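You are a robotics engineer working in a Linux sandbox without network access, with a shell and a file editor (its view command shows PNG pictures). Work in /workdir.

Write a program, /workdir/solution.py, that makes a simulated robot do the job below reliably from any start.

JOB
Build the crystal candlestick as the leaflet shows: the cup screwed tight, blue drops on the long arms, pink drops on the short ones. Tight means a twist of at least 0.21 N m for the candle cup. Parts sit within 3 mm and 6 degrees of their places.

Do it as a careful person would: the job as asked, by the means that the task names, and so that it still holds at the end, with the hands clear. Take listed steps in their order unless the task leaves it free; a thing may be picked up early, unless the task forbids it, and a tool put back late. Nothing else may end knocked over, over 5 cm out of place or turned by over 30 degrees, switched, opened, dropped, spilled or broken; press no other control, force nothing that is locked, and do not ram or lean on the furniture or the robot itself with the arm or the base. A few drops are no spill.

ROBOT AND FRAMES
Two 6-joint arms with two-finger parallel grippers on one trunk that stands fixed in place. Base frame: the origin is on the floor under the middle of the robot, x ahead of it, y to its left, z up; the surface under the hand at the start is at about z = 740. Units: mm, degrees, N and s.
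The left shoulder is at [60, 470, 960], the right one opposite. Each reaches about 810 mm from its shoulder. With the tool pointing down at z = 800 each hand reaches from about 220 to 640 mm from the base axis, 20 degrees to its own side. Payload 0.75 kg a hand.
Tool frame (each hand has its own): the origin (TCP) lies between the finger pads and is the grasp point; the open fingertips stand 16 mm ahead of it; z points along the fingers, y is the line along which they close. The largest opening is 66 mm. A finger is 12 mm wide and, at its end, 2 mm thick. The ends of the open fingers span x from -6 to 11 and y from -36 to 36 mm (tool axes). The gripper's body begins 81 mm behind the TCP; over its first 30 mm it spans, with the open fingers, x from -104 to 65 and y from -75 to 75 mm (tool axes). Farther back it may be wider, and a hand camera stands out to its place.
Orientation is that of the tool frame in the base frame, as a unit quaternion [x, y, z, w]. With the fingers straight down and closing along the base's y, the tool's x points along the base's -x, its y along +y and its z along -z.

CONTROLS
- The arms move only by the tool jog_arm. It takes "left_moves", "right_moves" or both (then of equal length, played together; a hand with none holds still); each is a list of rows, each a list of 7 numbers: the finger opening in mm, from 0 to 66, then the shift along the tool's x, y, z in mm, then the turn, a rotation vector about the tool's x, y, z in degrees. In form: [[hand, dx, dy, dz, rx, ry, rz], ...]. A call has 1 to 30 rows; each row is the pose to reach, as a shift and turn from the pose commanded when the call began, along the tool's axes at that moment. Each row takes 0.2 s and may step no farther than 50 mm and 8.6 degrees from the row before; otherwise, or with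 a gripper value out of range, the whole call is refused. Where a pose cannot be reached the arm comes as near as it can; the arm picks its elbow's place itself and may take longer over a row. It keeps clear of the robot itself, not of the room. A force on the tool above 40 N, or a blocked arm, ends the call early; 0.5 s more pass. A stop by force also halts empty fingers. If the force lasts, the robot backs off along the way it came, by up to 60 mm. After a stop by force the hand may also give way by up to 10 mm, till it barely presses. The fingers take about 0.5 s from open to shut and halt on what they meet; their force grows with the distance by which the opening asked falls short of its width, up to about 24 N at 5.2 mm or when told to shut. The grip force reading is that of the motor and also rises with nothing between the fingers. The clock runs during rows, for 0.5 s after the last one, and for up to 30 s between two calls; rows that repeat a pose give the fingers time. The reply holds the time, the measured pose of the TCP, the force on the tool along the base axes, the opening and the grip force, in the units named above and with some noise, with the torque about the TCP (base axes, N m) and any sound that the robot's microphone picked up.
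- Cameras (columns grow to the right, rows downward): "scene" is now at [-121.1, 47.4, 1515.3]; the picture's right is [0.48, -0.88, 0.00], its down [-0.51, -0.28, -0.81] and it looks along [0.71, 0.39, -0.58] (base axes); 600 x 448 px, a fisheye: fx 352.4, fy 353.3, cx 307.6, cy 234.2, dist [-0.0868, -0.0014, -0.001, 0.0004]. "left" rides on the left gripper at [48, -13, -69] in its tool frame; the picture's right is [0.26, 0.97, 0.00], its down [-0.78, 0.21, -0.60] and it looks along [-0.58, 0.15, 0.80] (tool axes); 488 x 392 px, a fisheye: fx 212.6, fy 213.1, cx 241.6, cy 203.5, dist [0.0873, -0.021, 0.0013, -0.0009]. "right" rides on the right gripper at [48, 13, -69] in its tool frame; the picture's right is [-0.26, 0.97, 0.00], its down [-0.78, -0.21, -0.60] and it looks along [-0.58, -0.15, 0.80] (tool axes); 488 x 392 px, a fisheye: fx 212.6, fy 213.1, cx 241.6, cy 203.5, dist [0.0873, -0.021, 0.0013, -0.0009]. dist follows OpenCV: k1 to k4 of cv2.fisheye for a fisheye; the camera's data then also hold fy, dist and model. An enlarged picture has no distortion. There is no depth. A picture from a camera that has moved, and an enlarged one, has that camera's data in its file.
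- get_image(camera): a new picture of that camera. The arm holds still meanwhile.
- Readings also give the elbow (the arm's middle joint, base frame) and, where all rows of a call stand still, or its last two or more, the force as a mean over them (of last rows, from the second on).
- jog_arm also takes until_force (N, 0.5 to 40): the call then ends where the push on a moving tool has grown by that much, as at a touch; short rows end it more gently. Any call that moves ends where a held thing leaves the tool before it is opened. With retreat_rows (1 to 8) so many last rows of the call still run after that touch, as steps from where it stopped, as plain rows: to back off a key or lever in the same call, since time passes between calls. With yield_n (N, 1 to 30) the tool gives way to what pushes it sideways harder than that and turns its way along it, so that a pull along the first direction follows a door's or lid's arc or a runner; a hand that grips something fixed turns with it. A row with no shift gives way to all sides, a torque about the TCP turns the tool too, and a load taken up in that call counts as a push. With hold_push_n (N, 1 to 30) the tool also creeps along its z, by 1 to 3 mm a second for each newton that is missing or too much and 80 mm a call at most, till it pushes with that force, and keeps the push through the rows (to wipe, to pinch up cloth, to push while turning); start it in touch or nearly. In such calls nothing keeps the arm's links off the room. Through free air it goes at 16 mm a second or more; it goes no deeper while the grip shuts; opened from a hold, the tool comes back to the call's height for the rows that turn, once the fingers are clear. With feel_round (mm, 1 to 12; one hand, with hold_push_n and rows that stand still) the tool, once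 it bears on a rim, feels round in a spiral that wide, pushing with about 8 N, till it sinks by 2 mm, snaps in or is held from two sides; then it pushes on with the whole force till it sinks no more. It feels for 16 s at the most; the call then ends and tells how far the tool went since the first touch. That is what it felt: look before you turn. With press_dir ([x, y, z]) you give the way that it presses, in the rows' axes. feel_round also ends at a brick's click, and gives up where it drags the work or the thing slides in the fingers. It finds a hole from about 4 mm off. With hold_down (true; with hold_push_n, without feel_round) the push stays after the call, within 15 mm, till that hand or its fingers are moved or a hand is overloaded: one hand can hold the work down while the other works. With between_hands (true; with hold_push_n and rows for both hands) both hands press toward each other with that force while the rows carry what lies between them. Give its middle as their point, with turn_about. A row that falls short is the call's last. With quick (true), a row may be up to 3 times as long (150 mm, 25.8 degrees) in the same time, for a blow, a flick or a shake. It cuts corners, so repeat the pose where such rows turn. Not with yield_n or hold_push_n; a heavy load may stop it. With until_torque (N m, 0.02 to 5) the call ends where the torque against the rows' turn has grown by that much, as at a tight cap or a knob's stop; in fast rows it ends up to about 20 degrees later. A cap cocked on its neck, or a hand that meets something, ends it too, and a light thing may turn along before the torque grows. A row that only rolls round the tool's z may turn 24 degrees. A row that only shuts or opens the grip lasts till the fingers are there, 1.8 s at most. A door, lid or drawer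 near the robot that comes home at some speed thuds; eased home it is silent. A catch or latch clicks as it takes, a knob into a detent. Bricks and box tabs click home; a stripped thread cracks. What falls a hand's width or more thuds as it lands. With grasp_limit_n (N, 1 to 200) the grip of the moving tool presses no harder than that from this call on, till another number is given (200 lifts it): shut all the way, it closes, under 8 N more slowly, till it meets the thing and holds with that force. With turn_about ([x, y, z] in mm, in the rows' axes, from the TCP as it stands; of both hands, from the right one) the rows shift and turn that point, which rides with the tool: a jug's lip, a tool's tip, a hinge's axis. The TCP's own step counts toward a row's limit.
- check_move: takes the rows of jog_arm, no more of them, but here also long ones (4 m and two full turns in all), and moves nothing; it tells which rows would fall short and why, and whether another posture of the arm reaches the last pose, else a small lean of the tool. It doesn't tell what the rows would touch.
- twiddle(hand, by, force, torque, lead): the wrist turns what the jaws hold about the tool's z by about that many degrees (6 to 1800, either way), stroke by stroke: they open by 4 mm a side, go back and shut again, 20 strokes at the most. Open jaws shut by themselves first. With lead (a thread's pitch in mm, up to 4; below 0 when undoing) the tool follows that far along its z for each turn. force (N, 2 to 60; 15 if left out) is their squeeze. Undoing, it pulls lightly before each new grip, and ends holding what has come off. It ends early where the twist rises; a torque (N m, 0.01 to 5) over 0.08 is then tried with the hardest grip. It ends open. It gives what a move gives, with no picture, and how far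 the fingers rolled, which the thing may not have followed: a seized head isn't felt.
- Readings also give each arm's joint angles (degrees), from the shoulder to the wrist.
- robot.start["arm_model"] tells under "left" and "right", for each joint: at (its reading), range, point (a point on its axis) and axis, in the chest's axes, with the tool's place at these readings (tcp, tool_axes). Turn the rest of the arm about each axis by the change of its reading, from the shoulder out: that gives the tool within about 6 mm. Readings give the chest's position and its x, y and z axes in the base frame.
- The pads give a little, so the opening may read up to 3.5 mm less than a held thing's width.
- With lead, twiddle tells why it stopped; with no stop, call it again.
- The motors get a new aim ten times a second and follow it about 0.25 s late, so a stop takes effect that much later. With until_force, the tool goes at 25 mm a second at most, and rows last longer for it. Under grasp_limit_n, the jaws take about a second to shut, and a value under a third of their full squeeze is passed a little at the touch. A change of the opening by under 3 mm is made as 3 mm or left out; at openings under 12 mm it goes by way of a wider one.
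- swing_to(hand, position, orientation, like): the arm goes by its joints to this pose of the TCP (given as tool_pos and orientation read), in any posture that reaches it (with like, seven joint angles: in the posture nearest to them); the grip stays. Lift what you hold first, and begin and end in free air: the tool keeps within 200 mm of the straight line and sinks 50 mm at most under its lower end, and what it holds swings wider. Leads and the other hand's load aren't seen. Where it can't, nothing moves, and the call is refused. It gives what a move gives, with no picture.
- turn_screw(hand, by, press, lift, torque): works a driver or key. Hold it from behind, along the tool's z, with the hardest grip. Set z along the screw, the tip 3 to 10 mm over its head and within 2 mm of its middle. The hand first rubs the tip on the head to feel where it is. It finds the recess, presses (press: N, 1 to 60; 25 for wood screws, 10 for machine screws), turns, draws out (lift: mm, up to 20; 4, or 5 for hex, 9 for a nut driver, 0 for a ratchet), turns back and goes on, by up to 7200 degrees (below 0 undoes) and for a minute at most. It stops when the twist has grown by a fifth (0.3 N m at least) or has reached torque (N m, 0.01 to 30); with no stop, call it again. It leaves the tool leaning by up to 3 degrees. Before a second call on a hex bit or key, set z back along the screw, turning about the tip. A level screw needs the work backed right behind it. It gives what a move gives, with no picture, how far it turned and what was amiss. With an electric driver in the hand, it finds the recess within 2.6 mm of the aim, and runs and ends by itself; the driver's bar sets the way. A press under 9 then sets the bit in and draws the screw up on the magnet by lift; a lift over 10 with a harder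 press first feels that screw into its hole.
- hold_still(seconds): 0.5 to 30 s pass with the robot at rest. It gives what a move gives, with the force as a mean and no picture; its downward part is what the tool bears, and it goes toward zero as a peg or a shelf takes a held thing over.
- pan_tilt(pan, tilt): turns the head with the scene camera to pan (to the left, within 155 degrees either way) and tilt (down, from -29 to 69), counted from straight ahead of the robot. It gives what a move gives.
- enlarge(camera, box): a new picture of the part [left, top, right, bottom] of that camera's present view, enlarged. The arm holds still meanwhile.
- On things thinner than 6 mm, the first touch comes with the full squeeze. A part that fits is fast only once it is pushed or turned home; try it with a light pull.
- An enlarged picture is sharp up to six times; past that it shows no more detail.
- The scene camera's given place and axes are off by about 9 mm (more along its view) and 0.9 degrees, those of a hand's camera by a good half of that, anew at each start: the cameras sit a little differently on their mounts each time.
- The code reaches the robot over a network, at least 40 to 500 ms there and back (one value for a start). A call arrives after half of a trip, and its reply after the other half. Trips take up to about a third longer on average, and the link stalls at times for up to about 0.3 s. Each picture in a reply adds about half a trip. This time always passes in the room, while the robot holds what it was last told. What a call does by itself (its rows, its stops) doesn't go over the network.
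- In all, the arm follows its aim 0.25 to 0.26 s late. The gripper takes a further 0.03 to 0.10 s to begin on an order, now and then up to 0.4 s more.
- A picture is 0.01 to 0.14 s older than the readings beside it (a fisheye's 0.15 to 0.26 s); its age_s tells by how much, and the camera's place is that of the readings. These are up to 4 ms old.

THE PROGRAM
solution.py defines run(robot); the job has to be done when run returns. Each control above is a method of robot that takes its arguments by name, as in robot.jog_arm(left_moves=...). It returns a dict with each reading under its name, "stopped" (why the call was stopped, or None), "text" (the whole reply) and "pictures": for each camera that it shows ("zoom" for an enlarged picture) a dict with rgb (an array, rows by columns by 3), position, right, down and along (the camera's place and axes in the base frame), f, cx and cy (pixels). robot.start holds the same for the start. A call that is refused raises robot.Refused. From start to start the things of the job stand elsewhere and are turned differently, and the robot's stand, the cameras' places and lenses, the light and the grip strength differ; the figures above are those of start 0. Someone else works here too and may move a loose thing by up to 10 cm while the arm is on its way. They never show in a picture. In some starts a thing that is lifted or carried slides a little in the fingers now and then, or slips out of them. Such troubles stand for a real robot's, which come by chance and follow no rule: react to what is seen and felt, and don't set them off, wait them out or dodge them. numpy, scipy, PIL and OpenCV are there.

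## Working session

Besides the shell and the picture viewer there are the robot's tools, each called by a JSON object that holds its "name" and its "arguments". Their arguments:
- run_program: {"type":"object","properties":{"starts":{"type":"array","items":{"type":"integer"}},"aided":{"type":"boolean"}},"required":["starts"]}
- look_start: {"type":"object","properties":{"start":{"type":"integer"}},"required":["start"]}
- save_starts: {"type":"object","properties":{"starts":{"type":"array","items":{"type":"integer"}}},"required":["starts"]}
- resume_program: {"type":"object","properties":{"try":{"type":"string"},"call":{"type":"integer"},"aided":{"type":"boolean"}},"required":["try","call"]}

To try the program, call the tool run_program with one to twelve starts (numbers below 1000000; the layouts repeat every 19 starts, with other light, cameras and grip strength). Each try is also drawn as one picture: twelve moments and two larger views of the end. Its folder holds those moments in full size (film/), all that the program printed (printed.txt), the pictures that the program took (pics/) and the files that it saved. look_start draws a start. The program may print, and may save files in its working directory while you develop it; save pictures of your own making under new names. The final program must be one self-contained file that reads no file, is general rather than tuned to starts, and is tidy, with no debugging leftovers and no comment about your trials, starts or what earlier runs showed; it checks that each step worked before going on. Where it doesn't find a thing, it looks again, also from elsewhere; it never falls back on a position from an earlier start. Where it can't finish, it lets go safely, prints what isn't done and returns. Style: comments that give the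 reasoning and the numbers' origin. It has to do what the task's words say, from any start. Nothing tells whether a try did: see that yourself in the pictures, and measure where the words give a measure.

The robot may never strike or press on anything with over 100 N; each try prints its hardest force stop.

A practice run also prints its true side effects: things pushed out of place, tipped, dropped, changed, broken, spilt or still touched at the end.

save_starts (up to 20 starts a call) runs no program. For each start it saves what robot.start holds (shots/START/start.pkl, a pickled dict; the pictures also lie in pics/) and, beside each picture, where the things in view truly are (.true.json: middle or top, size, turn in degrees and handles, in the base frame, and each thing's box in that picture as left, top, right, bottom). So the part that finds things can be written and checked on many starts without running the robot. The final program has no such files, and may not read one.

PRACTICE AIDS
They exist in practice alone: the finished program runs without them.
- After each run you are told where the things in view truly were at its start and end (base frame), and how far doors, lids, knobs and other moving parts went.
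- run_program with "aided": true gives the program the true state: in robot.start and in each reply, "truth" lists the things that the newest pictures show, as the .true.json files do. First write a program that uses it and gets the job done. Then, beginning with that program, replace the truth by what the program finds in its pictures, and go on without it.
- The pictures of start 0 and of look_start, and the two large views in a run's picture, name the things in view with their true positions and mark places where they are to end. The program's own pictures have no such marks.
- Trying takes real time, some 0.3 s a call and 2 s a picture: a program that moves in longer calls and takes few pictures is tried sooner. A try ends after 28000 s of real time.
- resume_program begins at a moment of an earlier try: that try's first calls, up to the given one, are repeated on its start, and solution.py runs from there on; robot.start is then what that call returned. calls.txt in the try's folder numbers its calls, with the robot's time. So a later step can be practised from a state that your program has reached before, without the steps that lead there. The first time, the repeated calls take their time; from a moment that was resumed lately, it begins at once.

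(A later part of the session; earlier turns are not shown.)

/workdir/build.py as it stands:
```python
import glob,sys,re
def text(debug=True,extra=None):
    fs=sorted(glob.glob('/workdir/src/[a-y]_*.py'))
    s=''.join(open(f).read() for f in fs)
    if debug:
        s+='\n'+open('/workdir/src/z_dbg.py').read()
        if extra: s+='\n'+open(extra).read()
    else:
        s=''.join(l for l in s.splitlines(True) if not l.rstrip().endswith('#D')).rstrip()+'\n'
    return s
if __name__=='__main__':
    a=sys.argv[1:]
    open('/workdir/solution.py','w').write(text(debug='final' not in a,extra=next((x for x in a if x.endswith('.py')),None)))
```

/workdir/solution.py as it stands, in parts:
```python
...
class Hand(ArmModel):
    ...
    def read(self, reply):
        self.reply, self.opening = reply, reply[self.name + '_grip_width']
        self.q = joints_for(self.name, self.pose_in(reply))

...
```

```bash
cd /workdir && python3 dev/ends.py 055; cat dev/ends.py; cat dev/chk.py; cat dev/x_end.py
```

```text
055_start60 takes [8, 3] [1.8 1.4 3.6 2.1 2.9 1.3 2.8 2. ] [1.9 1.4 0.9 2.1 1.3 1.3 1.1 1.9] [1.9 1.3 0.5 2.3 1.4 1.5 0.9 1.9]
055_start61 takes [8, 12] [2.4 3.2 3.  2.5 2.6 3.2 2.2 0.7] [1.3 1.5 0.4 0.4 0.3 0.6 2.1 1. ] [1.4 1.5 0.5 0.5 0.2 0.9 2.2 1.2]
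055_start64 takes [8, 3] [2.  1.5 1.8 2.  1.6 2.5 2.9 3. ] [1.9 1.4 1.7 2.  1.6 1.5 0.6 0.6] [1.8 1.5 1.6 1.8 1.5 1.4 0.4 0.4]
055_start65 takes [8, 7] [1.8 2.5 3.9 2.3 2.6 1.1 2.6 1.7] [1.4 0.8 1.5 1.5 0.7 1.1 0.8 2. ] [1.3 0.9 1.9 1.5 0.4 1.2 0.7 1.8]
055_start68 takes [8, 7] [2.9 2.9 2.7 2.9 2.6 2.8 2.5 0.9] [0.9 0.9 0.8 1.4 1.2 1.  0.5 1. ] [0.7 1.  0.8 1.4 1.1 0.9 0.6 1.1]
blue r first 18 held ring/tip side -0.1 -0.1 z 0.6 ring r 0.02+-0.41 tip r 0.19+-0.40 tip side 1.96+-1.30 bad 0.83
blue r late 3 held ring/tip side 0.5 -1.3 z 0.3 ring r -0.10+-0.67 tip r 0.20+-0.73 tip side -0.83+-0.29 bad 0.00
blue l first 2 held ring/tip side -0.2 -0.3 z -0.2 ring r 0.35+-0.35 tip r 0.50+-0.30 tip side 2.55+-0.75 bad 1.00
blue l late 11 held ring/tip side 0.7 -1.1 z 0.7 ring r 0.18+-0.43 tip r 0.28+-0.49 tip side -0.15+-1.18 bad 0.18
pink r first 20 held ring/tip side 0.1 0.1 z 0.7 ring r 0.40+-0.49 tip r 0.51+-0.55 tip side 1.29+-1.47 bad 0.75
pink r late 1 held ring/tip side 0.9 -0.2 z 1.4 ring r 0.20+-0.00 tip r 0.50+-0.00 tip side -0.20+-0.00 bad 0.00
pink l late 17 held ring/tip side 0.3 -0.5 z 0.5 ring r 0.17+-0.41 tip r 0.37+-0.43 tip side 0.02+-1.79 bad 0.35
import re,glob,sys,numpy as np
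np.set_printoptions(suppress=True,precision=1,linewidth=170)
rel=[]
for f in sorted(glob.glob('/workdir/runs/%s*/log.txt'%sys.argv[1])):
    rounds=[];cur=[];n=[0];hand='';last=None
    for l in open(f):
        m=re.search(r'take (blue|pink) (\w+) tilt (\S+)',l)
        if m: hand=m[2][0]; n[-1]+=1
        if 'MARK look the drops' in l: n.append(0)
        m=re.match(r'\s+letting go \[(.*?)\] \[(.*?)\]',l)
        if m: last=[*map(float,m[1].split()),*map(float,m[2].split())]
        m=re.match(r'\s+released (\w+) (\d) \[(.*?)\] \[(.*?)\]',l)
        if m and last: rel.append((m[1],hand,len(n)>1,last+[*map(float,m[3].split()),*map(float,m[4].split())])); last=None
        m=re.match(r'\s+inspected (\w+) (\d) (\w+) \[(.*?)\] \[(.*?)\]',l)
        if m:
            cur.append(max(np.linalg.norm([*map(float,m[k].split())]) for k in (4,5)))
            if len(cur)==8: rounds.append(np.array(cur)); cur=[]
    print(f.split('/')[-2],'takes',n,*rounds)
for c in 'blue','pink':
  for h in 'rl':
    for late in False,True:
        v=np.array([r[3] for r in rel if r[:3]==(c,h,late)])
        if len(v): print(c,h,'late' if late else 'first',len(v),'held ring/tip side %.1f %.1f z %.1f'%tuple(v[:,[1,4,2]].mean(0)),'ring r %.2f+-%.2f'%(v[:,6].mean(),v[:,6].std()),'tip r %.2f+-%.2f'%(v[:,9].mean(),v[:,9].std()),'tip side %.2f+-%.2f'%(v[:,10].mean(),v[:,10].std()),'bad %.2f'%(np.linalg.norm(v[:,9:],axis=1)>1.6).mean())
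# dev only: checks end truth typed from the run replies: crown x y yaw | blue x y yaw ... | pink ...
import numpy as np,sys
D={
74:((327,68,132),[(274,124,-47),(272,16,42),(379,12,132),(383,119,-138)],[(380,66,177),(328,121,-93),(272,69,-2),(326,13,87)]),
75:((316,9,13),[(389,27,-167),(297,83,-77),(331,-64,-77),(241,-9,13)],[(270,36,-32),(343,55,-122),(288,-38,58),(362,-20,148)]),
76:((370,58,50),[(312,106,-40),(322,0,50),(429,11,140),(418,117,-130)],[(424,64,-176),(365,112,-85),(315,52,4),(376,4,95)]),
77:((320,32,1),[(397,35,-178),(323,-43,91),(317,108,-89),(244,29,2)],[(281,69,-44),(356,71,-134),(283,-8,47),(360,-5,137)]),
78:((307,147,135),[(253,200,-46),(360,94,134),(359,201,-135),(253,94,45)],[(253,146,0)]),
79:((320,116,27),[(285,183,-63),(355,50,117),(253,80,28),(386,151,-153)],[(372,100,161),(336,169,-109),(268,131,-18),(305,64,72)]),
80:((314,28,-73),[(337,-43,107),(386,52,-163),(290,100,-73),(241,4,17)],[(265,52,-28),(338,76,-118),(289,-22,62),(362,3,152)]),
81:((325,115,47),[(268,167,-43),(274,60,46),(382,63,137),(377,171,-134)],[(380,118,-179),(323,169,-89),(272,113,1),(327,60,92)]),
82:((427,120,112),[(398,190,-69),(359,91,21),(456,50,112),(497,149,-158)],[(478,99,157),(448,171,-114),(378,140,-24),(407,70,66)]),
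83:((316,184,22),[(344,113,-68),(247,156,22),(386,214,-158),(288,254,-68)],[(366,164,156),(336,234,-114),(266,205,-24),(296,135,66)]),
84:((311,87,-48),[(256,36,42),(363,30,131),(367,138,-138),(260,142,-49)],[(313,142,-93),(258,89,-3),(309,33,87)]),
85:((322,124,-157),[(292,193,-67),(252,94,22),(351,55,113),(393,155,-158)],[(342,175,-112),(271,145,-23),(302,75,67)]),
86:((337,123,-78),[(319,197,-78),(263,105,12),(354,48,102),(411,140,-167)],[(365,169,-124),(383,94,147),(291,151,-32),(308,76,57)]),
87:((336,64,136),[(280,116,-44),(283,8,46),(391,12,135),(388,120,-134)],[(388,66,-180),(334,118,-89),(281,62,1),(338,9,90)]),
}
def chk(D):
  for s,(c,b,p) in D.items():
    out=[];ang=[]
    for L,r,o in((b,76,0),(p,54,45)):
        for x,y,yaw in L:
            v=np.array([x-c[0],y-c[1]]); a=np.degrees(np.arctan2(v[1],v[0])); k=round((a-c[2]-o)/90); t=np.radians(c[2]+o+90*k)
            out.append(np.linalg.norm(v-r*np.array([np.cos(t),np.sin(t)]))); ang.append(abs((yaw-np.degrees(t)+90)%180-90))
    print(s,len(out),'max off %.1f'%max(out),'max yaw %.0f'%max(ang),np.round(out,1))
if __name__=='__main__': chk(D)
# dev only: the whole job, then the drops are measured once more after the candle is in
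def run(robot):
    J=Job(DBG.start(robot)); DBG.quiet=2; J.build()
    DBG.step('turn by none: AFTER CANDLE'); J.attempt('measure',J.stray_drops); J.attempt('park',J.overview)
```

```bash
cd /workdir && python3 build.py final && cp solution.py dev/final_056.py && rm -rf dev/src_056 && cp -r src dev/src_056 && wc solution.py && python3 -m py_compile solution.py && awk 'length>100{print FILENAME": "FNR": "length}' solution.py; grep -n -i -E "DBG|debug|trial|start [0-9]|earlier run|open\(|pickle|truth|TODO" solution.py; python3 - <<'E'
import ast,re,collections
s=open('/workdir/solution.py').read()
t=ast.parse(s)
names=collections.Counter(re.findall(r'[A-Za-z_]\w*',s))
for n in ast.walk(t):
    if isinstance(n,(ast.FunctionDef,ast.ClassDef)) and names[n.name]<2: print('unused def',n.name)
    if isinstance(n,ast.Name) and isinstance(n.ctx,ast.Store) and names[n.id]<2: print('unused name',n.id,n.lineno)
    if isinstance(n,(ast.Import,ast.ImportFrom)):
        for a in n.names:
            nm=(a.asname or a.name).split('.')[0]
            if names[nm]<2: print('unused import',nm)
E
python3 -m pyflakes solution.py 2>&1 | head
```

```text
  2468  14798 121375 solution.py
unused def __len__
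python3.13: No module named pyflakes
```

```bash
cd /workdir && sed -n 1,520p solution.py
```

```text
"""Builds the crystal candlestick of the leaflet.

The arms' readings are off by millimetres and degrees, so nothing is taken on trust: the outlines
of the parts are fitted in enlarged pictures, and one Kalman filter learns from these fits where
the parts are and how arms and cameras differ from their readings. All lengths are in mm and all
angles in radians, unless multiplied by DEG.
"""
import itertools
from collections import Counter
from contextlib import suppress
from functools import partial

import cv2
import numpy as np
from scipy.spatial import ConvexHull
from scipy.spatial.transform import Rotation

DEG = np.pi / 180
TABLE = 740.0
X, Y, Z = np.eye(3)
SIDES = ('left', 'right')


class Setback(Exception):
    """A step did not work out; the message says what was seen or felt."""


# ---------------------------------------------------------------- frames

def turn(vector):
    return cv2.Rodrigues(np.asarray(vector, float))[0]


def frame(place=(0, 0, 0), axes=np.eye(3)):
    pose = np.eye(4)
    pose[:3, :3], pose[:3, 3] = axes, place
    return pose


def inverse(pose):
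    return frame(-pose[:3, 3] @ pose[:3, :3], pose[:3, :3].T)


def carry(pose, points):
    return np.asarray(points, float) @ pose[:3, :3].T + pose[:3, 3]


def shifted(pose, shift):
    return frame(pose[:3, 3] + shift, pose[:3, :3])


def nudged(pose, twist):
    """The pose shifted by twist[:3] and turned by twist[3:] about its own origin."""
    return frame(pose[:3, 3] + twist[:3], turn(twist[3:]) @ pose[:3, :3])


def between(first, second):
    """The twist that nudges the first pose into the second."""
    spin = Rotation.from_matrix(second[:3, :3] @ first[:3, :3].T).as_rotvec()
    return np.r_[second[:3, 3] - first[:3, 3], spin]


def upright(place, yaw=0.0):
    return frame(place, turn(yaw * Z))


def heading(vector):
    return np.arctan2(vector[1], vector[0])


def level(angle):
    return np.array([np.cos(angle), np.sin(angle), 0.0])


def on_table(pose):
    """The pose set straight and onto the table."""
    return upright([pose[0, 3], pose[1, 3], TABLE], heading(pose[:, 0]))


def wrapped(angle, period=2 * np.pi):
    return (angle + period / 2) % period - period / 2


def lean_of(pose):
    return np.arccos(np.clip(pose[2, 2], -1, 1))


def tool_axes(yaw, tilt):
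    """Fingers closing level and leaning by tilt toward the heading yaw, the camera behind them."""
    return turn(yaw * Z) @ turn(-tilt * Y) @ np.diag([-1.0, 1.0, -1.0])


def lever(point, axes=np.eye(3)):
    """Maps a twist about this point, along these axes, to the same twist about the origin."""
    matrix = np.zeros((6, 6))
    matrix[:3, :3] = matrix[3:, 3:] = axes
    matrix[:3, 3:] = np.cross(point, axes.T).T
    return matrix


def spread(shift, spin):
    """Standard deviations of a twist from mm and degrees, one or three of each."""
    return np.r_[np.ones(3) * shift, np.ones(3) * spin * DEG]


# ---------------------------------------------------------------- arm geometry

# From robot.start["arm_model"]: shoulder to elbow to wrist to TCP. The elbow sits 60 mm off the
# upper arm's line, which bends the zero of two joints by 11.2 degrees.
UPPER_ARM, FOREARM, HAND, ELBOW_BEND = 305.9, 300.0, 199.7, 11.22 * DEG
SHOULDER = {'left': np.array([60.0, 470.0, 960.0]), 'right': np.array([60.0, -470.0, 960.0])}
MIRROR = {'left': -1, 'right': 1}
# The joints' ranges less a margin. Elbow and wrist stay bent: a straight elbow may fold the other
# way, and the two rolls of a straight wrist line up.
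JOINT_LOW = np.array([-120, -95, 17, -100, 14, -168]) * DEG
JOINT_HIGH = np.array([120, 67, 150, 100, 120, 168]) * DEG


def forward(side, q):
    """The tool's pose, and a point on and the direction of each joint's axis."""
    sign, shoulder = MIRROR[side], SHOULDER[side]
    upper = turn(sign * q[0] * Z) @ turn((q[1] + ELBOW_BEND) * Y)
    elbow = shoulder + UPPER_ARM * upper[:, 2]
    fore = upper @ turn((q[2] - ELBOW_BEND) * Y) @ turn(sign * q[3] * Z)
    wrist = elbow + FOREARM * fore[:, 2]
    tool = fore @ turn(q[4] * Y) @ turn(sign * q[5] * Z)
    points = np.array([shoulder, shoulder, elbow, wrist, wrist, wrist])
    axes = np.array([sign * Z, upper[:, 1], upper[:, 1], sign * fore[:, 2], fore[:, 1],
                     sign * tool[:, 2]])
    return frame(wrist + HAND * tool[:, 2], tool), points, axes


def joints_for(side, pose, least_bend=0.0):
    """Joint angles, elbow up, for this pose or the nearest that leaves the elbow so far bent."""
    sign = MIRROR[side]
    wrist = pose[:3, 3] - HAND * pose[:3, 2] - SHOULDER[side]
    bend = np.arccos(np.clip((wrist @ wrist - UPPER_ARM ** 2 - FOREARM ** 2)
                             / (2 * UPPER_ARM * FOREARM), -1, np.cos(least_bend)))
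    pitch = (np.arctan2(np.hypot(wrist[0], wrist[1]), wrist[2])
             - np.arctan2(FOREARM * np.sin(bend), UPPER_ARM + FOREARM * np.cos(bend)))
    rest = (turn(heading(wrist) * Z) @ turn((pitch + bend) * Y)).T @ pose[:3, :3]
    return np.array([sign * heading(wrist), pitch - ELBOW_BEND, bend + ELBOW_BEND,
                     sign * heading(rest[:, 2]), np.arccos(np.clip(rest[2, 2], -1, 1)),
                     sign * np.arctan2(rest[2, 1], -rest[2, 0])])


def gravity_load(tool, points, axes, payload=0.0):
    """Rough weight torque on each joint in N m, for links of about 1 kg each."""
    masses = ((1.0, (points[0] + points[2]) / 2, 2), (1.0, (points[2] + points[3]) / 2, 3),
              (1.0, carry(tool, [10, 0, -110]), 6), (payload, tool[:3, 3], 6))
    load = np.zeros(6)
    for mass, centre, count in masses:
        load[:count] -= 0.00981 * mass * np.cross(axes, centre - points)[:count, 2]
    return load


# ---------------------------------------------------------------- shapes
# Measured in enlarged pictures. A part's origin is the middle of its underside.

class Piece:
    """A convex solid of one colour. Its true edges may lie `rough` off, as rounded ones do."""

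    def __init__(self, colour, corners, rough=0.05):
        self.colour, self.rough, self.corners = colour, rough, np.asarray(corners, float)
        self.planes = np.unique(ConvexHull(self.corners).equations.round(5), axis=0)
        self.centre = self.corners.mean(0)
        self.radius = np.linalg.norm(self.corners - self.centre, axis=1).max()

    def entry(self, eye, rays):
        """How far along each ray, in ray lengths, it enters the piece; infinite if it misses."""
        rate = rays @ self.planes[:, :3].T + 1e-12
        meet = -(self.planes[:, :3] @ eye + self.planes[:, 3]) / rate
        enter = np.where(rate < 0, meet, -np.inf).max(1)
        leave = np.where(rate > 0, meet, np.inf).min(1)
        return np.where((enter < leave) & (leave > 0), enter, np.inf)

    def distance(self, points):
        """A lower bound of each point's distance; negative inside."""
        return (points @ self.planes[:, :3].T + self.planes[:, 3]).max(-1)


def lathe(profile, sides=24):
    """The corners of a turned shape from its (radius, height) pairs."""
    return np.array([radius * level(2 * np.pi * k / sides) + height * Z
                     for radius, height in profile for k in range(sides)])


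def block(xs, ys, zs):
    return np.array(list(itertools.product(xs, ys, zs)), float)


# Heights on the foot: its collar, the round rod, the square that keys the crown, the thread.
COLLAR_TOP, CROWN_SEAT, KEY_TOP, STEM_TOP = 32.0, 130.0, 145.0, 153.0
HUB_HEIGHT, RING_RADIUS, WIRE = 16.0, 10.0, 1.22
ARM_LENGTH = {'blue': 84.0, 'pink': 62.0}
DROP_HEIGHT = {'blue': 82.0, 'pink': 60.0}
HOLDER_TOP, DROP_PITCH, DROP_FOOTING = 26.0, 46.0, 8.0      # its holes: their spacing and floor


def crown_pieces():
    """The hub and eight arms, long and short by turns, each with a notch between two posts."""
    pieces = [Piece('gold', lathe([(11.5, 0), (11.5, 15.3), (10.8, HUB_HEIGHT)]))]
    for k in range(8):
        end, width = ARM_LENGTH['pink' if k % 2 else 'blue'], (-1.4, 1.4)
        for xs, zs in (((11, end), (0, 3)), ((end - 3, end), (3, 8)),
                       ((end - 16, end - 13), (3, 7))):
            pieces.append(Piece('gold', block(xs, width, zs) @ turn(k * 45 * DEG * Z).T))
    return pieces


def drop_pieces(colour):
    """The prism, its cap and the ring, which stands in the y-z plane."""
    top = DROP_HEIGHT[colour]
    pieces = [Piece(colour, lathe([(3, 0), (7.25, 8), (7.25, top - 29.2), (4.9, top - 24.2)], 8),
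                    rough=0.12),
              Piece('gold', lathe([(4.8, top - 24.2), (2.2, top - 19.2)], 16))]
    section = lathe([(WIRE, 0)], 8) + (RING_RADIUS - WIRE) * Y
    for k in range(16):
        ends = np.vstack([section @ turn(step * np.pi / 8 * X).T for step in (k, k + 1)])
        pieces.append(Piece('gold', ends + (top - RING_RADIUS) * Z))
    return pieces


SHAPES = {
    'foot': [Piece('dark', block((-50, 50), (-50, 50), (0, 21)), rough=0.8),
             Piece('gold', lathe([(20, 21), (20, 24), (10, COLLAR_TOP)]), rough=0.6),
             Piece('gold', lathe([(4.4, COLLAR_TOP), (4.4, CROWN_SEAT)], 16)),
             Piece('gold', block((-3.1, 3.1), (-3.1, 3.1), (CROWN_SEAT, KEY_TOP))),
             Piece('gold', lathe([(3, KEY_TOP), (3, STEM_TOP - 1), (2.2, STEM_TOP)], 16))],
    # The beads have 12 and 10 facets; these are their mean radii.
    'round bead': [Piece('purple', lathe([(10.9, 0), (19.6, 6), (23.7, 15), (23.7, 27),
                                          (19.6, 36), (10.9, 42)]), rough=0.3)],
    'long bead': [Piece('teal', lathe([(8.9, 0), (13.8, 8.5), (16.7, 21), (16.7, 35),
                                       (13.8, 47.5), (8.9, 56)]), rough=0.3)],
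    'crown': crown_pieces(),
    'cup': [Piece('gold', lathe([(9.5, 0), (9.5, 9.5)])),
            Piece('gold', lathe([(10, 9.5), (14.5, 14.5), (15.1, 31)]), rough=0.2)],
    'candle': [Piece('red', lathe([(10.5, 0), (10.5, 61), (4, 68)]))],
    'blue': drop_pieces('blue'),
    'pink': drop_pieces('pink'),
    'blue holder': [Piece('wood', block((-95, 95), (-22, 22), (0, HOLDER_TOP)))],
    'pink holder': [Piece('wood', block((-95, 95), (-22, 22), (0, HOLDER_TOP)))],
}
HOLES = [frame([(k - 1.5) * DROP_PITCH, 0, DROP_FOOTING]) for k in range(4)]
# The part of a drop's prism that sticks out of its holder.
PRISMS = {colour: Piece(colour, lathe([(7.25, HOLDER_TOP - DROP_FOOTING), (7.25, top - 29.2),
                                       (4.9, top - 24.2)], 8), rough=0.5)
          for colour, top in DROP_HEIGHT.items()}
# For each kind: the height at which the pads take it, how far ahead of the TCP that is on the
# pads, and its width there. The crown is taken by its hub, above the arms; a drop by its ring.
GRIPS = {'foot': (100, 4, 8.8), 'round bead': (21, 8, 47), 'long bead': (28, 8, 33),
         'crown': (11, 10, 23), 'cup': (23, 6, 30), 'candle': (48, 5, 21),
         'blue': (DROP_HEIGHT['blue'] - RING_RADIUS, 10, 20),
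         'pink': (DROP_HEIGHT['pink'] - RING_RADIUS, 10, 20)}
# The like for a part that has fallen over; a drop is then taken by its prism.
SIDE_GRIPS = {**GRIPS, 'cup': (19, 6, 30),
              **{colour: (top - 35, 10, 13.4) for colour, top in DROP_HEIGHT.items()}}
# How a fallen part can come to rest: the leans of its axis (degrees) that its profile allows.
LEANS = {'round bead': (90, 67, 38), 'long bead': (90,), 'cup': (88, 70, 180), 'candle': (90,),
         'blue': (90,), 'pink': (90,)}


def surface_points(pieces, spacing=8.0):
    """Points all over a shape, to keep the hand away from."""
    points = []
    for piece in pieces:
        grid = block(*(np.linspace(low, high, int((high - low) / spacing) + 2)
                       for low, high in zip(piece.corners.min(0), piece.corners.max(0))))
        points += [piece.corners, grid[abs(piece.distance(grid)) < 2]]
    points = np.vstack(points)
    return points[np.unique(np.round(points / 6), axis=0, return_index=True)[1]]


CORNERS = {kind: np.vstack([piece.corners for piece in pieces]) for kind, pieces in SHAPES.items()}
HEIGHT = {kind: corners[:, 2].max() for kind, corners in CORNERS.items()}
SURFACES = {kind: surface_points(pieces) for kind, pieces in SHAPES.items()}
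HULLS = {kind: Piece('hull', points) for kind, points in SURFACES.items()}
RADIUS = {kind: np.hypot(points[:, 0], points[:, 1]).max() for kind, points in SURFACES.items()}

# One finger in the tool frame, y counted outward from its pad: the tapering tip, and the arch
# behind it, which only hides things and bumps into them.
FINGER_TIP = np.vstack([block((-2.4, 7.5), (0, 2), [16]),
                        [[-16.4, 3.9, -25], [12.2, 3.9, -25], [-7.4, 20, -25], [15.9, 19.7, -25]]])
FINGER_ARCH = np.vstack([FINGER_TIP[4:], block((-24, 24), (4, 40), (-50, -81))])
FINGERS = {sign: [Piece('finger', FINGER_TIP * [1, sign, 1]),
                  Piece('finger', FINGER_ARCH * [1, sign, 1])] for sign in (-1, 1)}
# The gripper's body as the manual gives it, and the camera that stands out from it.
HAND_BODY = [Piece('finger', block((-104, 65), (-75, 75), (-81, -111))),
             Piece('finger', block((-104, 75), (-75, 75), (-111, -230))),
             Piece('finger', block((30, 72), (-36, 36), (-60, -111)))]
# The robot's own platform, which juts out toward the table.
PLATFORM = Piece('finger', block((-400, 180), (-700, 700), (600, 838)))


def finger_solids(tool, opening):
    return [(piece, tool @ frame(sign * opening / 2 * Y))
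            for sign, pieces in FINGERS.items() for piece in pieces]


# ---------------------------------------------------------------- pictures

# Hue, half its range (degrees) and the saturation from which a colour counts fully, once the
# picture is divided by the table's colour. The beads' facets are nearly grey at a grazing angle.
COLOURS = {'gold': (40, 24, 0.5), 'purple': (280, 36, 0.14), 'teal': (190, 24, 0.12),
           'blue': (205, 28, 0.35), 'pink': (344, 22, 0.42), 'red': (2, 17, 0.33)}


def table_colour(rgb):
    """The commonest colour among the brighter pixels, which is the table's."""
    pixels = cv2.resize(rgb, (80, 80), interpolation=cv2.INTER_AREA).reshape(-1, 3) + 1.0
    pixels = pixels[pixels[:, 1] >= np.percentile(pixels[:, 1], 50)]
    tint = pixels / pixels[:, 1:2]
    centre = np.median(tint, axis=0)
    for width in (0.1, 0.05, 0.03):
        weight = np.exp(-0.5 * ((tint - centre) ** 2).sum(1) / width ** 2) + 1e-12
        centre = weight @ tint / weight.sum()
    return centre


def camera_pose(data):
    axes = np.array([data['right'], data['down'], data['along']], float).T
    return frame(data['position'], Rotation.from_matrix(axes).as_matrix())


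def fisheye_pixels(data, points):
    """Where points given in the camera's axes lie in its plain picture."""
    off_axis = np.hypot(points[:, 0], points[:, 1]) + 1e-9
    angle = np.arctan2(off_axis, points[:, 2])
    bent = angle * np.polyval(np.r_[data['dist'][::-1], 1], angle ** 2)
    return ([data['cx'], data['cy']]
            + points[:, :2] * (bent / off_axis)[:, None] * [data['f'], data['fy']])


def sample(image, pixels):
    pixels = np.asarray(pixels, np.float32)
    return cv2.remap(image, pixels[..., 0], pixels[..., 1], cv2.INTER_LINEAR,
                     borderMode=cv2.BORDER_REPLICATE)


class Picture:
    """An enlarged picture, scaled so that the lit table is about 1 in all three colours."""

    def __init__(self, camera, data, white):
        self.camera = camera
        self.focal, self.middle = data['f'], np.array([data['cx'], data['cy']])
        rgb = (data['rgb'] / white).astype(np.float32)
        self.rgb = rgb / max(float(np.percentile(rgb[::4, ::4, 1], 85)), 20.0)
        self.size = np.array(rgb.shape[1::-1])
        self.hsv = cv2.cvtColor(cv2.GaussianBlur(self.rgb, (0, 0), 0.8) + 0.02, cv2.COLOR_RGB2HSV)
        self.cache = {}

    def project(self, points):
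        """Pixels of points given in the camera's axes."""
        return self.middle + self.focal * points[..., :2] / np.maximum(points[..., 2:], 1.0)

    def inside(self, pixels, border=4):
        return ((pixels >= border) & (pixels < self.size - border)).all(-1)

    def mask(self, colour):
        """From 0 to 1, how much each pixel has this colour."""
        if colour not in self.cache:
            hue, saturation, value = cv2.split(self.hsv)
            if colour in COLOURS:
                middle, width, full = COLOURS[colour]
                mask = (np.clip((width - abs(wrapped(hue - middle, 360))) / 8, 0, 1)
                        * np.clip(2 * saturation / full - 1, 0, 1))
            else:     # the foot and the fingers are dark and grey
                mask = np.clip((0.62 - value) / 0.25, 0, 1) * np.clip(3 - 5 * saturation, 0, 1)
            self.cache[colour] = mask.astype(np.float32)
        return self.cache[colour]

    def slope(self, colour, blur):
        """The blurred mask's gradient, of length 1 at a clean edge."""
        if (colour, blur) not in self.cache:
            soft = cv2.GaussianBlur(self.mask(colour), (0, 0), blur)
            self.cache[colour, blur] = cv2.merge(
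                [cv2.Sobel(soft, -1, dx, 1 - dx, scale=np.hypot(blur, 0.8) * 2.5 / 8)
                 for dx in (1, 0)])
        return self.cache[colour, blur]


class Outline:
    """Points along the visible outline of some solids, all given in the camera's axes."""

    def __init__(self, picture, solids, others, pivot, keep=None):
        self.picture = picture
        found = [self.trace(piece, pose) for piece, pose in solids]
        self.points, self.normals = (np.vstack([part[k] for part in found]) for k in (0, 1))
        counts = [len(part[0]) for part in found]
        self.colours = np.repeat([piece.colour for piece, _ in solids], counts)
        rough = np.repeat([piece.rough for piece, _ in solids], counts)
        self.blur = np.hypot(0.6, rough * picture.focal / self.points[:, 2])    # pixels
        self.pixels = picture.project(self.points)
        self.select(picture.inside(self.pixels) & (self.points[:, 2] > 20))
        if keep:
            self.select(keep(self.points))
        self.select(~self.hidden(solids + others))
        # How each pixel moves under a twist of the solids about the pivot.
        x, y, z = self.points.T
        by_shift = picture.focal * np.array([[1 / z, 0 * z, -x / z ** 2],
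                                             [0 * z, 1 / z, -y / z ** 2]]).transpose(2, 0, 1)
        by_spin = np.cross((self.points - pivot)[:, None], by_shift)
        self.motion = np.concatenate([by_shift, by_spin], axis=2)
        self.across = np.einsum('ni,nij->nj', self.normals, self.motion)

    def __len__(self):
        return len(self.points)

    def select(self, chosen):
        for name in ('points', 'normals', 'colours', 'blur', 'pixels'):
            setattr(self, name, getattr(self, name)[chosen])

    def trace(self, piece, pose, spacing=4.0):
        """Evenly spaced points round one solid's silhouette, with their outward normals."""
        corners = carry(pose, piece.corners)
        pixels = self.picture.project(corners)
        hull = cv2.convexHull(pixels.astype(np.float32), returnPoints=False)[:, 0]
        ahead = np.roll(hull, -1)
        edges = pixels[ahead] - pixels[hull]
        lengths = np.hypot(*edges.T) + 1e-9
        run = np.r_[0, np.cumsum(lengths)]
        stops = np.arange(spacing / 2, run[-1], max(spacing, run[-1] / 600))
        k = np.searchsorted(run, stops) - 1
        share = ((stops - run[k]) / lengths[k])[:, None]
        first, second = corners[hull[k]], corners[ahead[k]]
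        # Even steps in the picture are even steps in the inverse of depth.
        near, far = (1 - share) / np.maximum(first[:, 2:], 1), share / np.maximum(second[:, 2:], 1)
        normals = edges[k, ::-1] * [1, -1] / lengths[k, None]
        return (near * first + far * second) / (near + far), normals

    def hidden(self, solids):
        """Points with something in front of them, or with their own colour just outside."""
        outside = (self.pixels + 2 * self.normals - self.picture.middle) / self.picture.focal
        rays = np.c_[outside, np.ones(len(self))] * self.points[:, 2:]
        ways = rays / np.linalg.norm(rays, axis=1, keepdims=True)
        hidden = np.zeros(len(self), bool)
        for piece, pose in solids:
            centre = carry(pose, piece.centre)
            near = np.flatnonzero(centre @ centre - (ways @ centre) ** 2 < piece.radius ** 2)
            if len(near):
                depth = piece.entry(-pose[:3, 3] @ pose[:3, :3], rays[near] @ pose[:3, :3])
                alike = self.colours[near] == piece.colour
                hidden[near] |= (depth < 1) | (np.isfinite(depth) & alike)
        return hidden

    def search(self, doubt, random):
        """The twist within this covariance that lays the outline best on its colours' borders,
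        which are blurred at first, by as much as the outline may be off, and then ever less."""
        some = random.permutation(len(self))[:130]
        pixels, normals, colours = self.pixels[some], self.normals[some], self.colours[some]

        def score(twists, blur):
            moved = pixels + np.einsum('nij,hj->hni', self.motion[some], twists, optimize=True)
            slopes = [(sample(self.picture.slope(colour, blur), moved[:, colours == colour])
                       * normals[colours == colour]).sum(2) for colour in sorted(set(colours))]
            return np.clip(-np.hstack(slopes), -0.3, 0.7).mean(1)

        reach = np.sqrt(np.trace(self.across.T @ self.across @ doubt) / len(self))
        blurs = [blur for blur in (12, 8, 5, 3, 2) if blur < reach / 1.5] + [1.2]
        return self.breed(np.zeros(6), 2 * doubt, doubt, blurs, score, random)

    def settle(self, now, doubt, random, reach=7):
        """The like on edges of any colour, since facets seen at a grazing angle lose theirs."""
        steps, _, fitting = self.profiles(reach)
        fitting = np.sqrt(np.clip(fitting, 0, 0.4)).astype(np.float32)
        rows = np.arange(len(self))

        def score(twists, blur):
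            soft = cv2.GaussianBlur(fitting, (13, 1), 2 * blur)
            columns = np.rint(((twists - now) @ self.across.T - steps[0]) * 2).astype(int)
            return 2 * soft[rows, np.clip(columns, 0, len(steps) - 1)].mean(1)

        first = np.linalg.inv(np.linalg.inv(doubt) + self.across.T @ self.across / len(self))
        return self.breed(now, first, doubt, (1.5, 1.0, 0.7), score, random)

    def breed(self, start, step, doubt, blurs, score, random):
        """For each blur: 900 twists scattered round the best 12, by about that blur's width."""
        best, belief = start[None], np.linalg.inv(doubt)
        for blur in blurs:
            twists = np.vstack([best, best[random.integers(len(best), size=900)]
                                + random.standard_normal((900, 6)) @ np.linalg.cholesky(step).T])
            merit = score(twists, blur) - 0.004 * ((twists @ belief) * twists).sum(1)
            best = twists[np.argsort(-merit)[:12]]
            step = np.linalg.inv(belief + self.across.T @ self.across / len(self) * 3 / blur ** 2)
        return best[0]

    def profiles(self, reach):
        """Along each point's normal: the contrast, and the part of it that suits the outline."""
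        steps = np.arange(-reach - 2.5, reach + 2.6, 0.5)
        line = self.pixels[:, None] + steps[:, None] * self.normals[:, None]
        sideways = self.normals[:, None, ::-1] * [1, -1]
        shade = sum(sample(self.picture.rgb, line + k * sideways) for k in (-1, 0, 1)) / 3
        own = np.zeros(line.shape[:2])
        for colour in set(self.colours):
            chosen = self.colours == colour
            own[chosen] = sample(self.picture.mask(colour), line[chosen])
        contrast = np.linalg.norm(shade[:, 3:-7] - shade[:, 7:-3], axis=2)
        inner, outer = own[:, :-10], own[:, 10:]
        return steps[5:-5], contrast, contrast * (0.4 + 0.6 * inner) * (1 - 0.75 * outer)

    def edges(self, reach):
        """For each point, how far out the nearest fitting edge lies (pixels) and its strength."""
        steps, contrast, fitting = self.profiles(reach)
        peak = (fitting * np.exp(-0.5 * (steps / reach) ** 2)).argmax(1)
        window = np.clip(peak[:, None] + np.arange(-2, 3), 0, len(steps) - 1)
        weight = np.take_along_axis(contrast, window, 1) ** 3 + 1e-12
        return (weight * steps[window]).sum(1) / weight.sum(1), fitting[np.arange(len(self)), peak]

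    def colour_share(self):
        """How much of the band just inside the outline has the right colour."""
        inner = self.pixels[:, None] - self.normals[:, None] * np.array([1.5, 3.0, 8.0])[:, None]
        return sum(sample(self.picture.mask(colour), inner[self.colours == colour]).max(1).sum()
                   for colour in set(self.colours)) / len(self)


# ---------------------------------------------------------------- what is known

# Doubt about a part (mm, degrees) that stands on the table, beyond that about x, y and yaw.
STANDING = spread([0, 0, 0.1], [0.15, 0.15, 0])
IN_HOLE = spread([0.7, 0.7, 0.3], [1, 1, 2])
```

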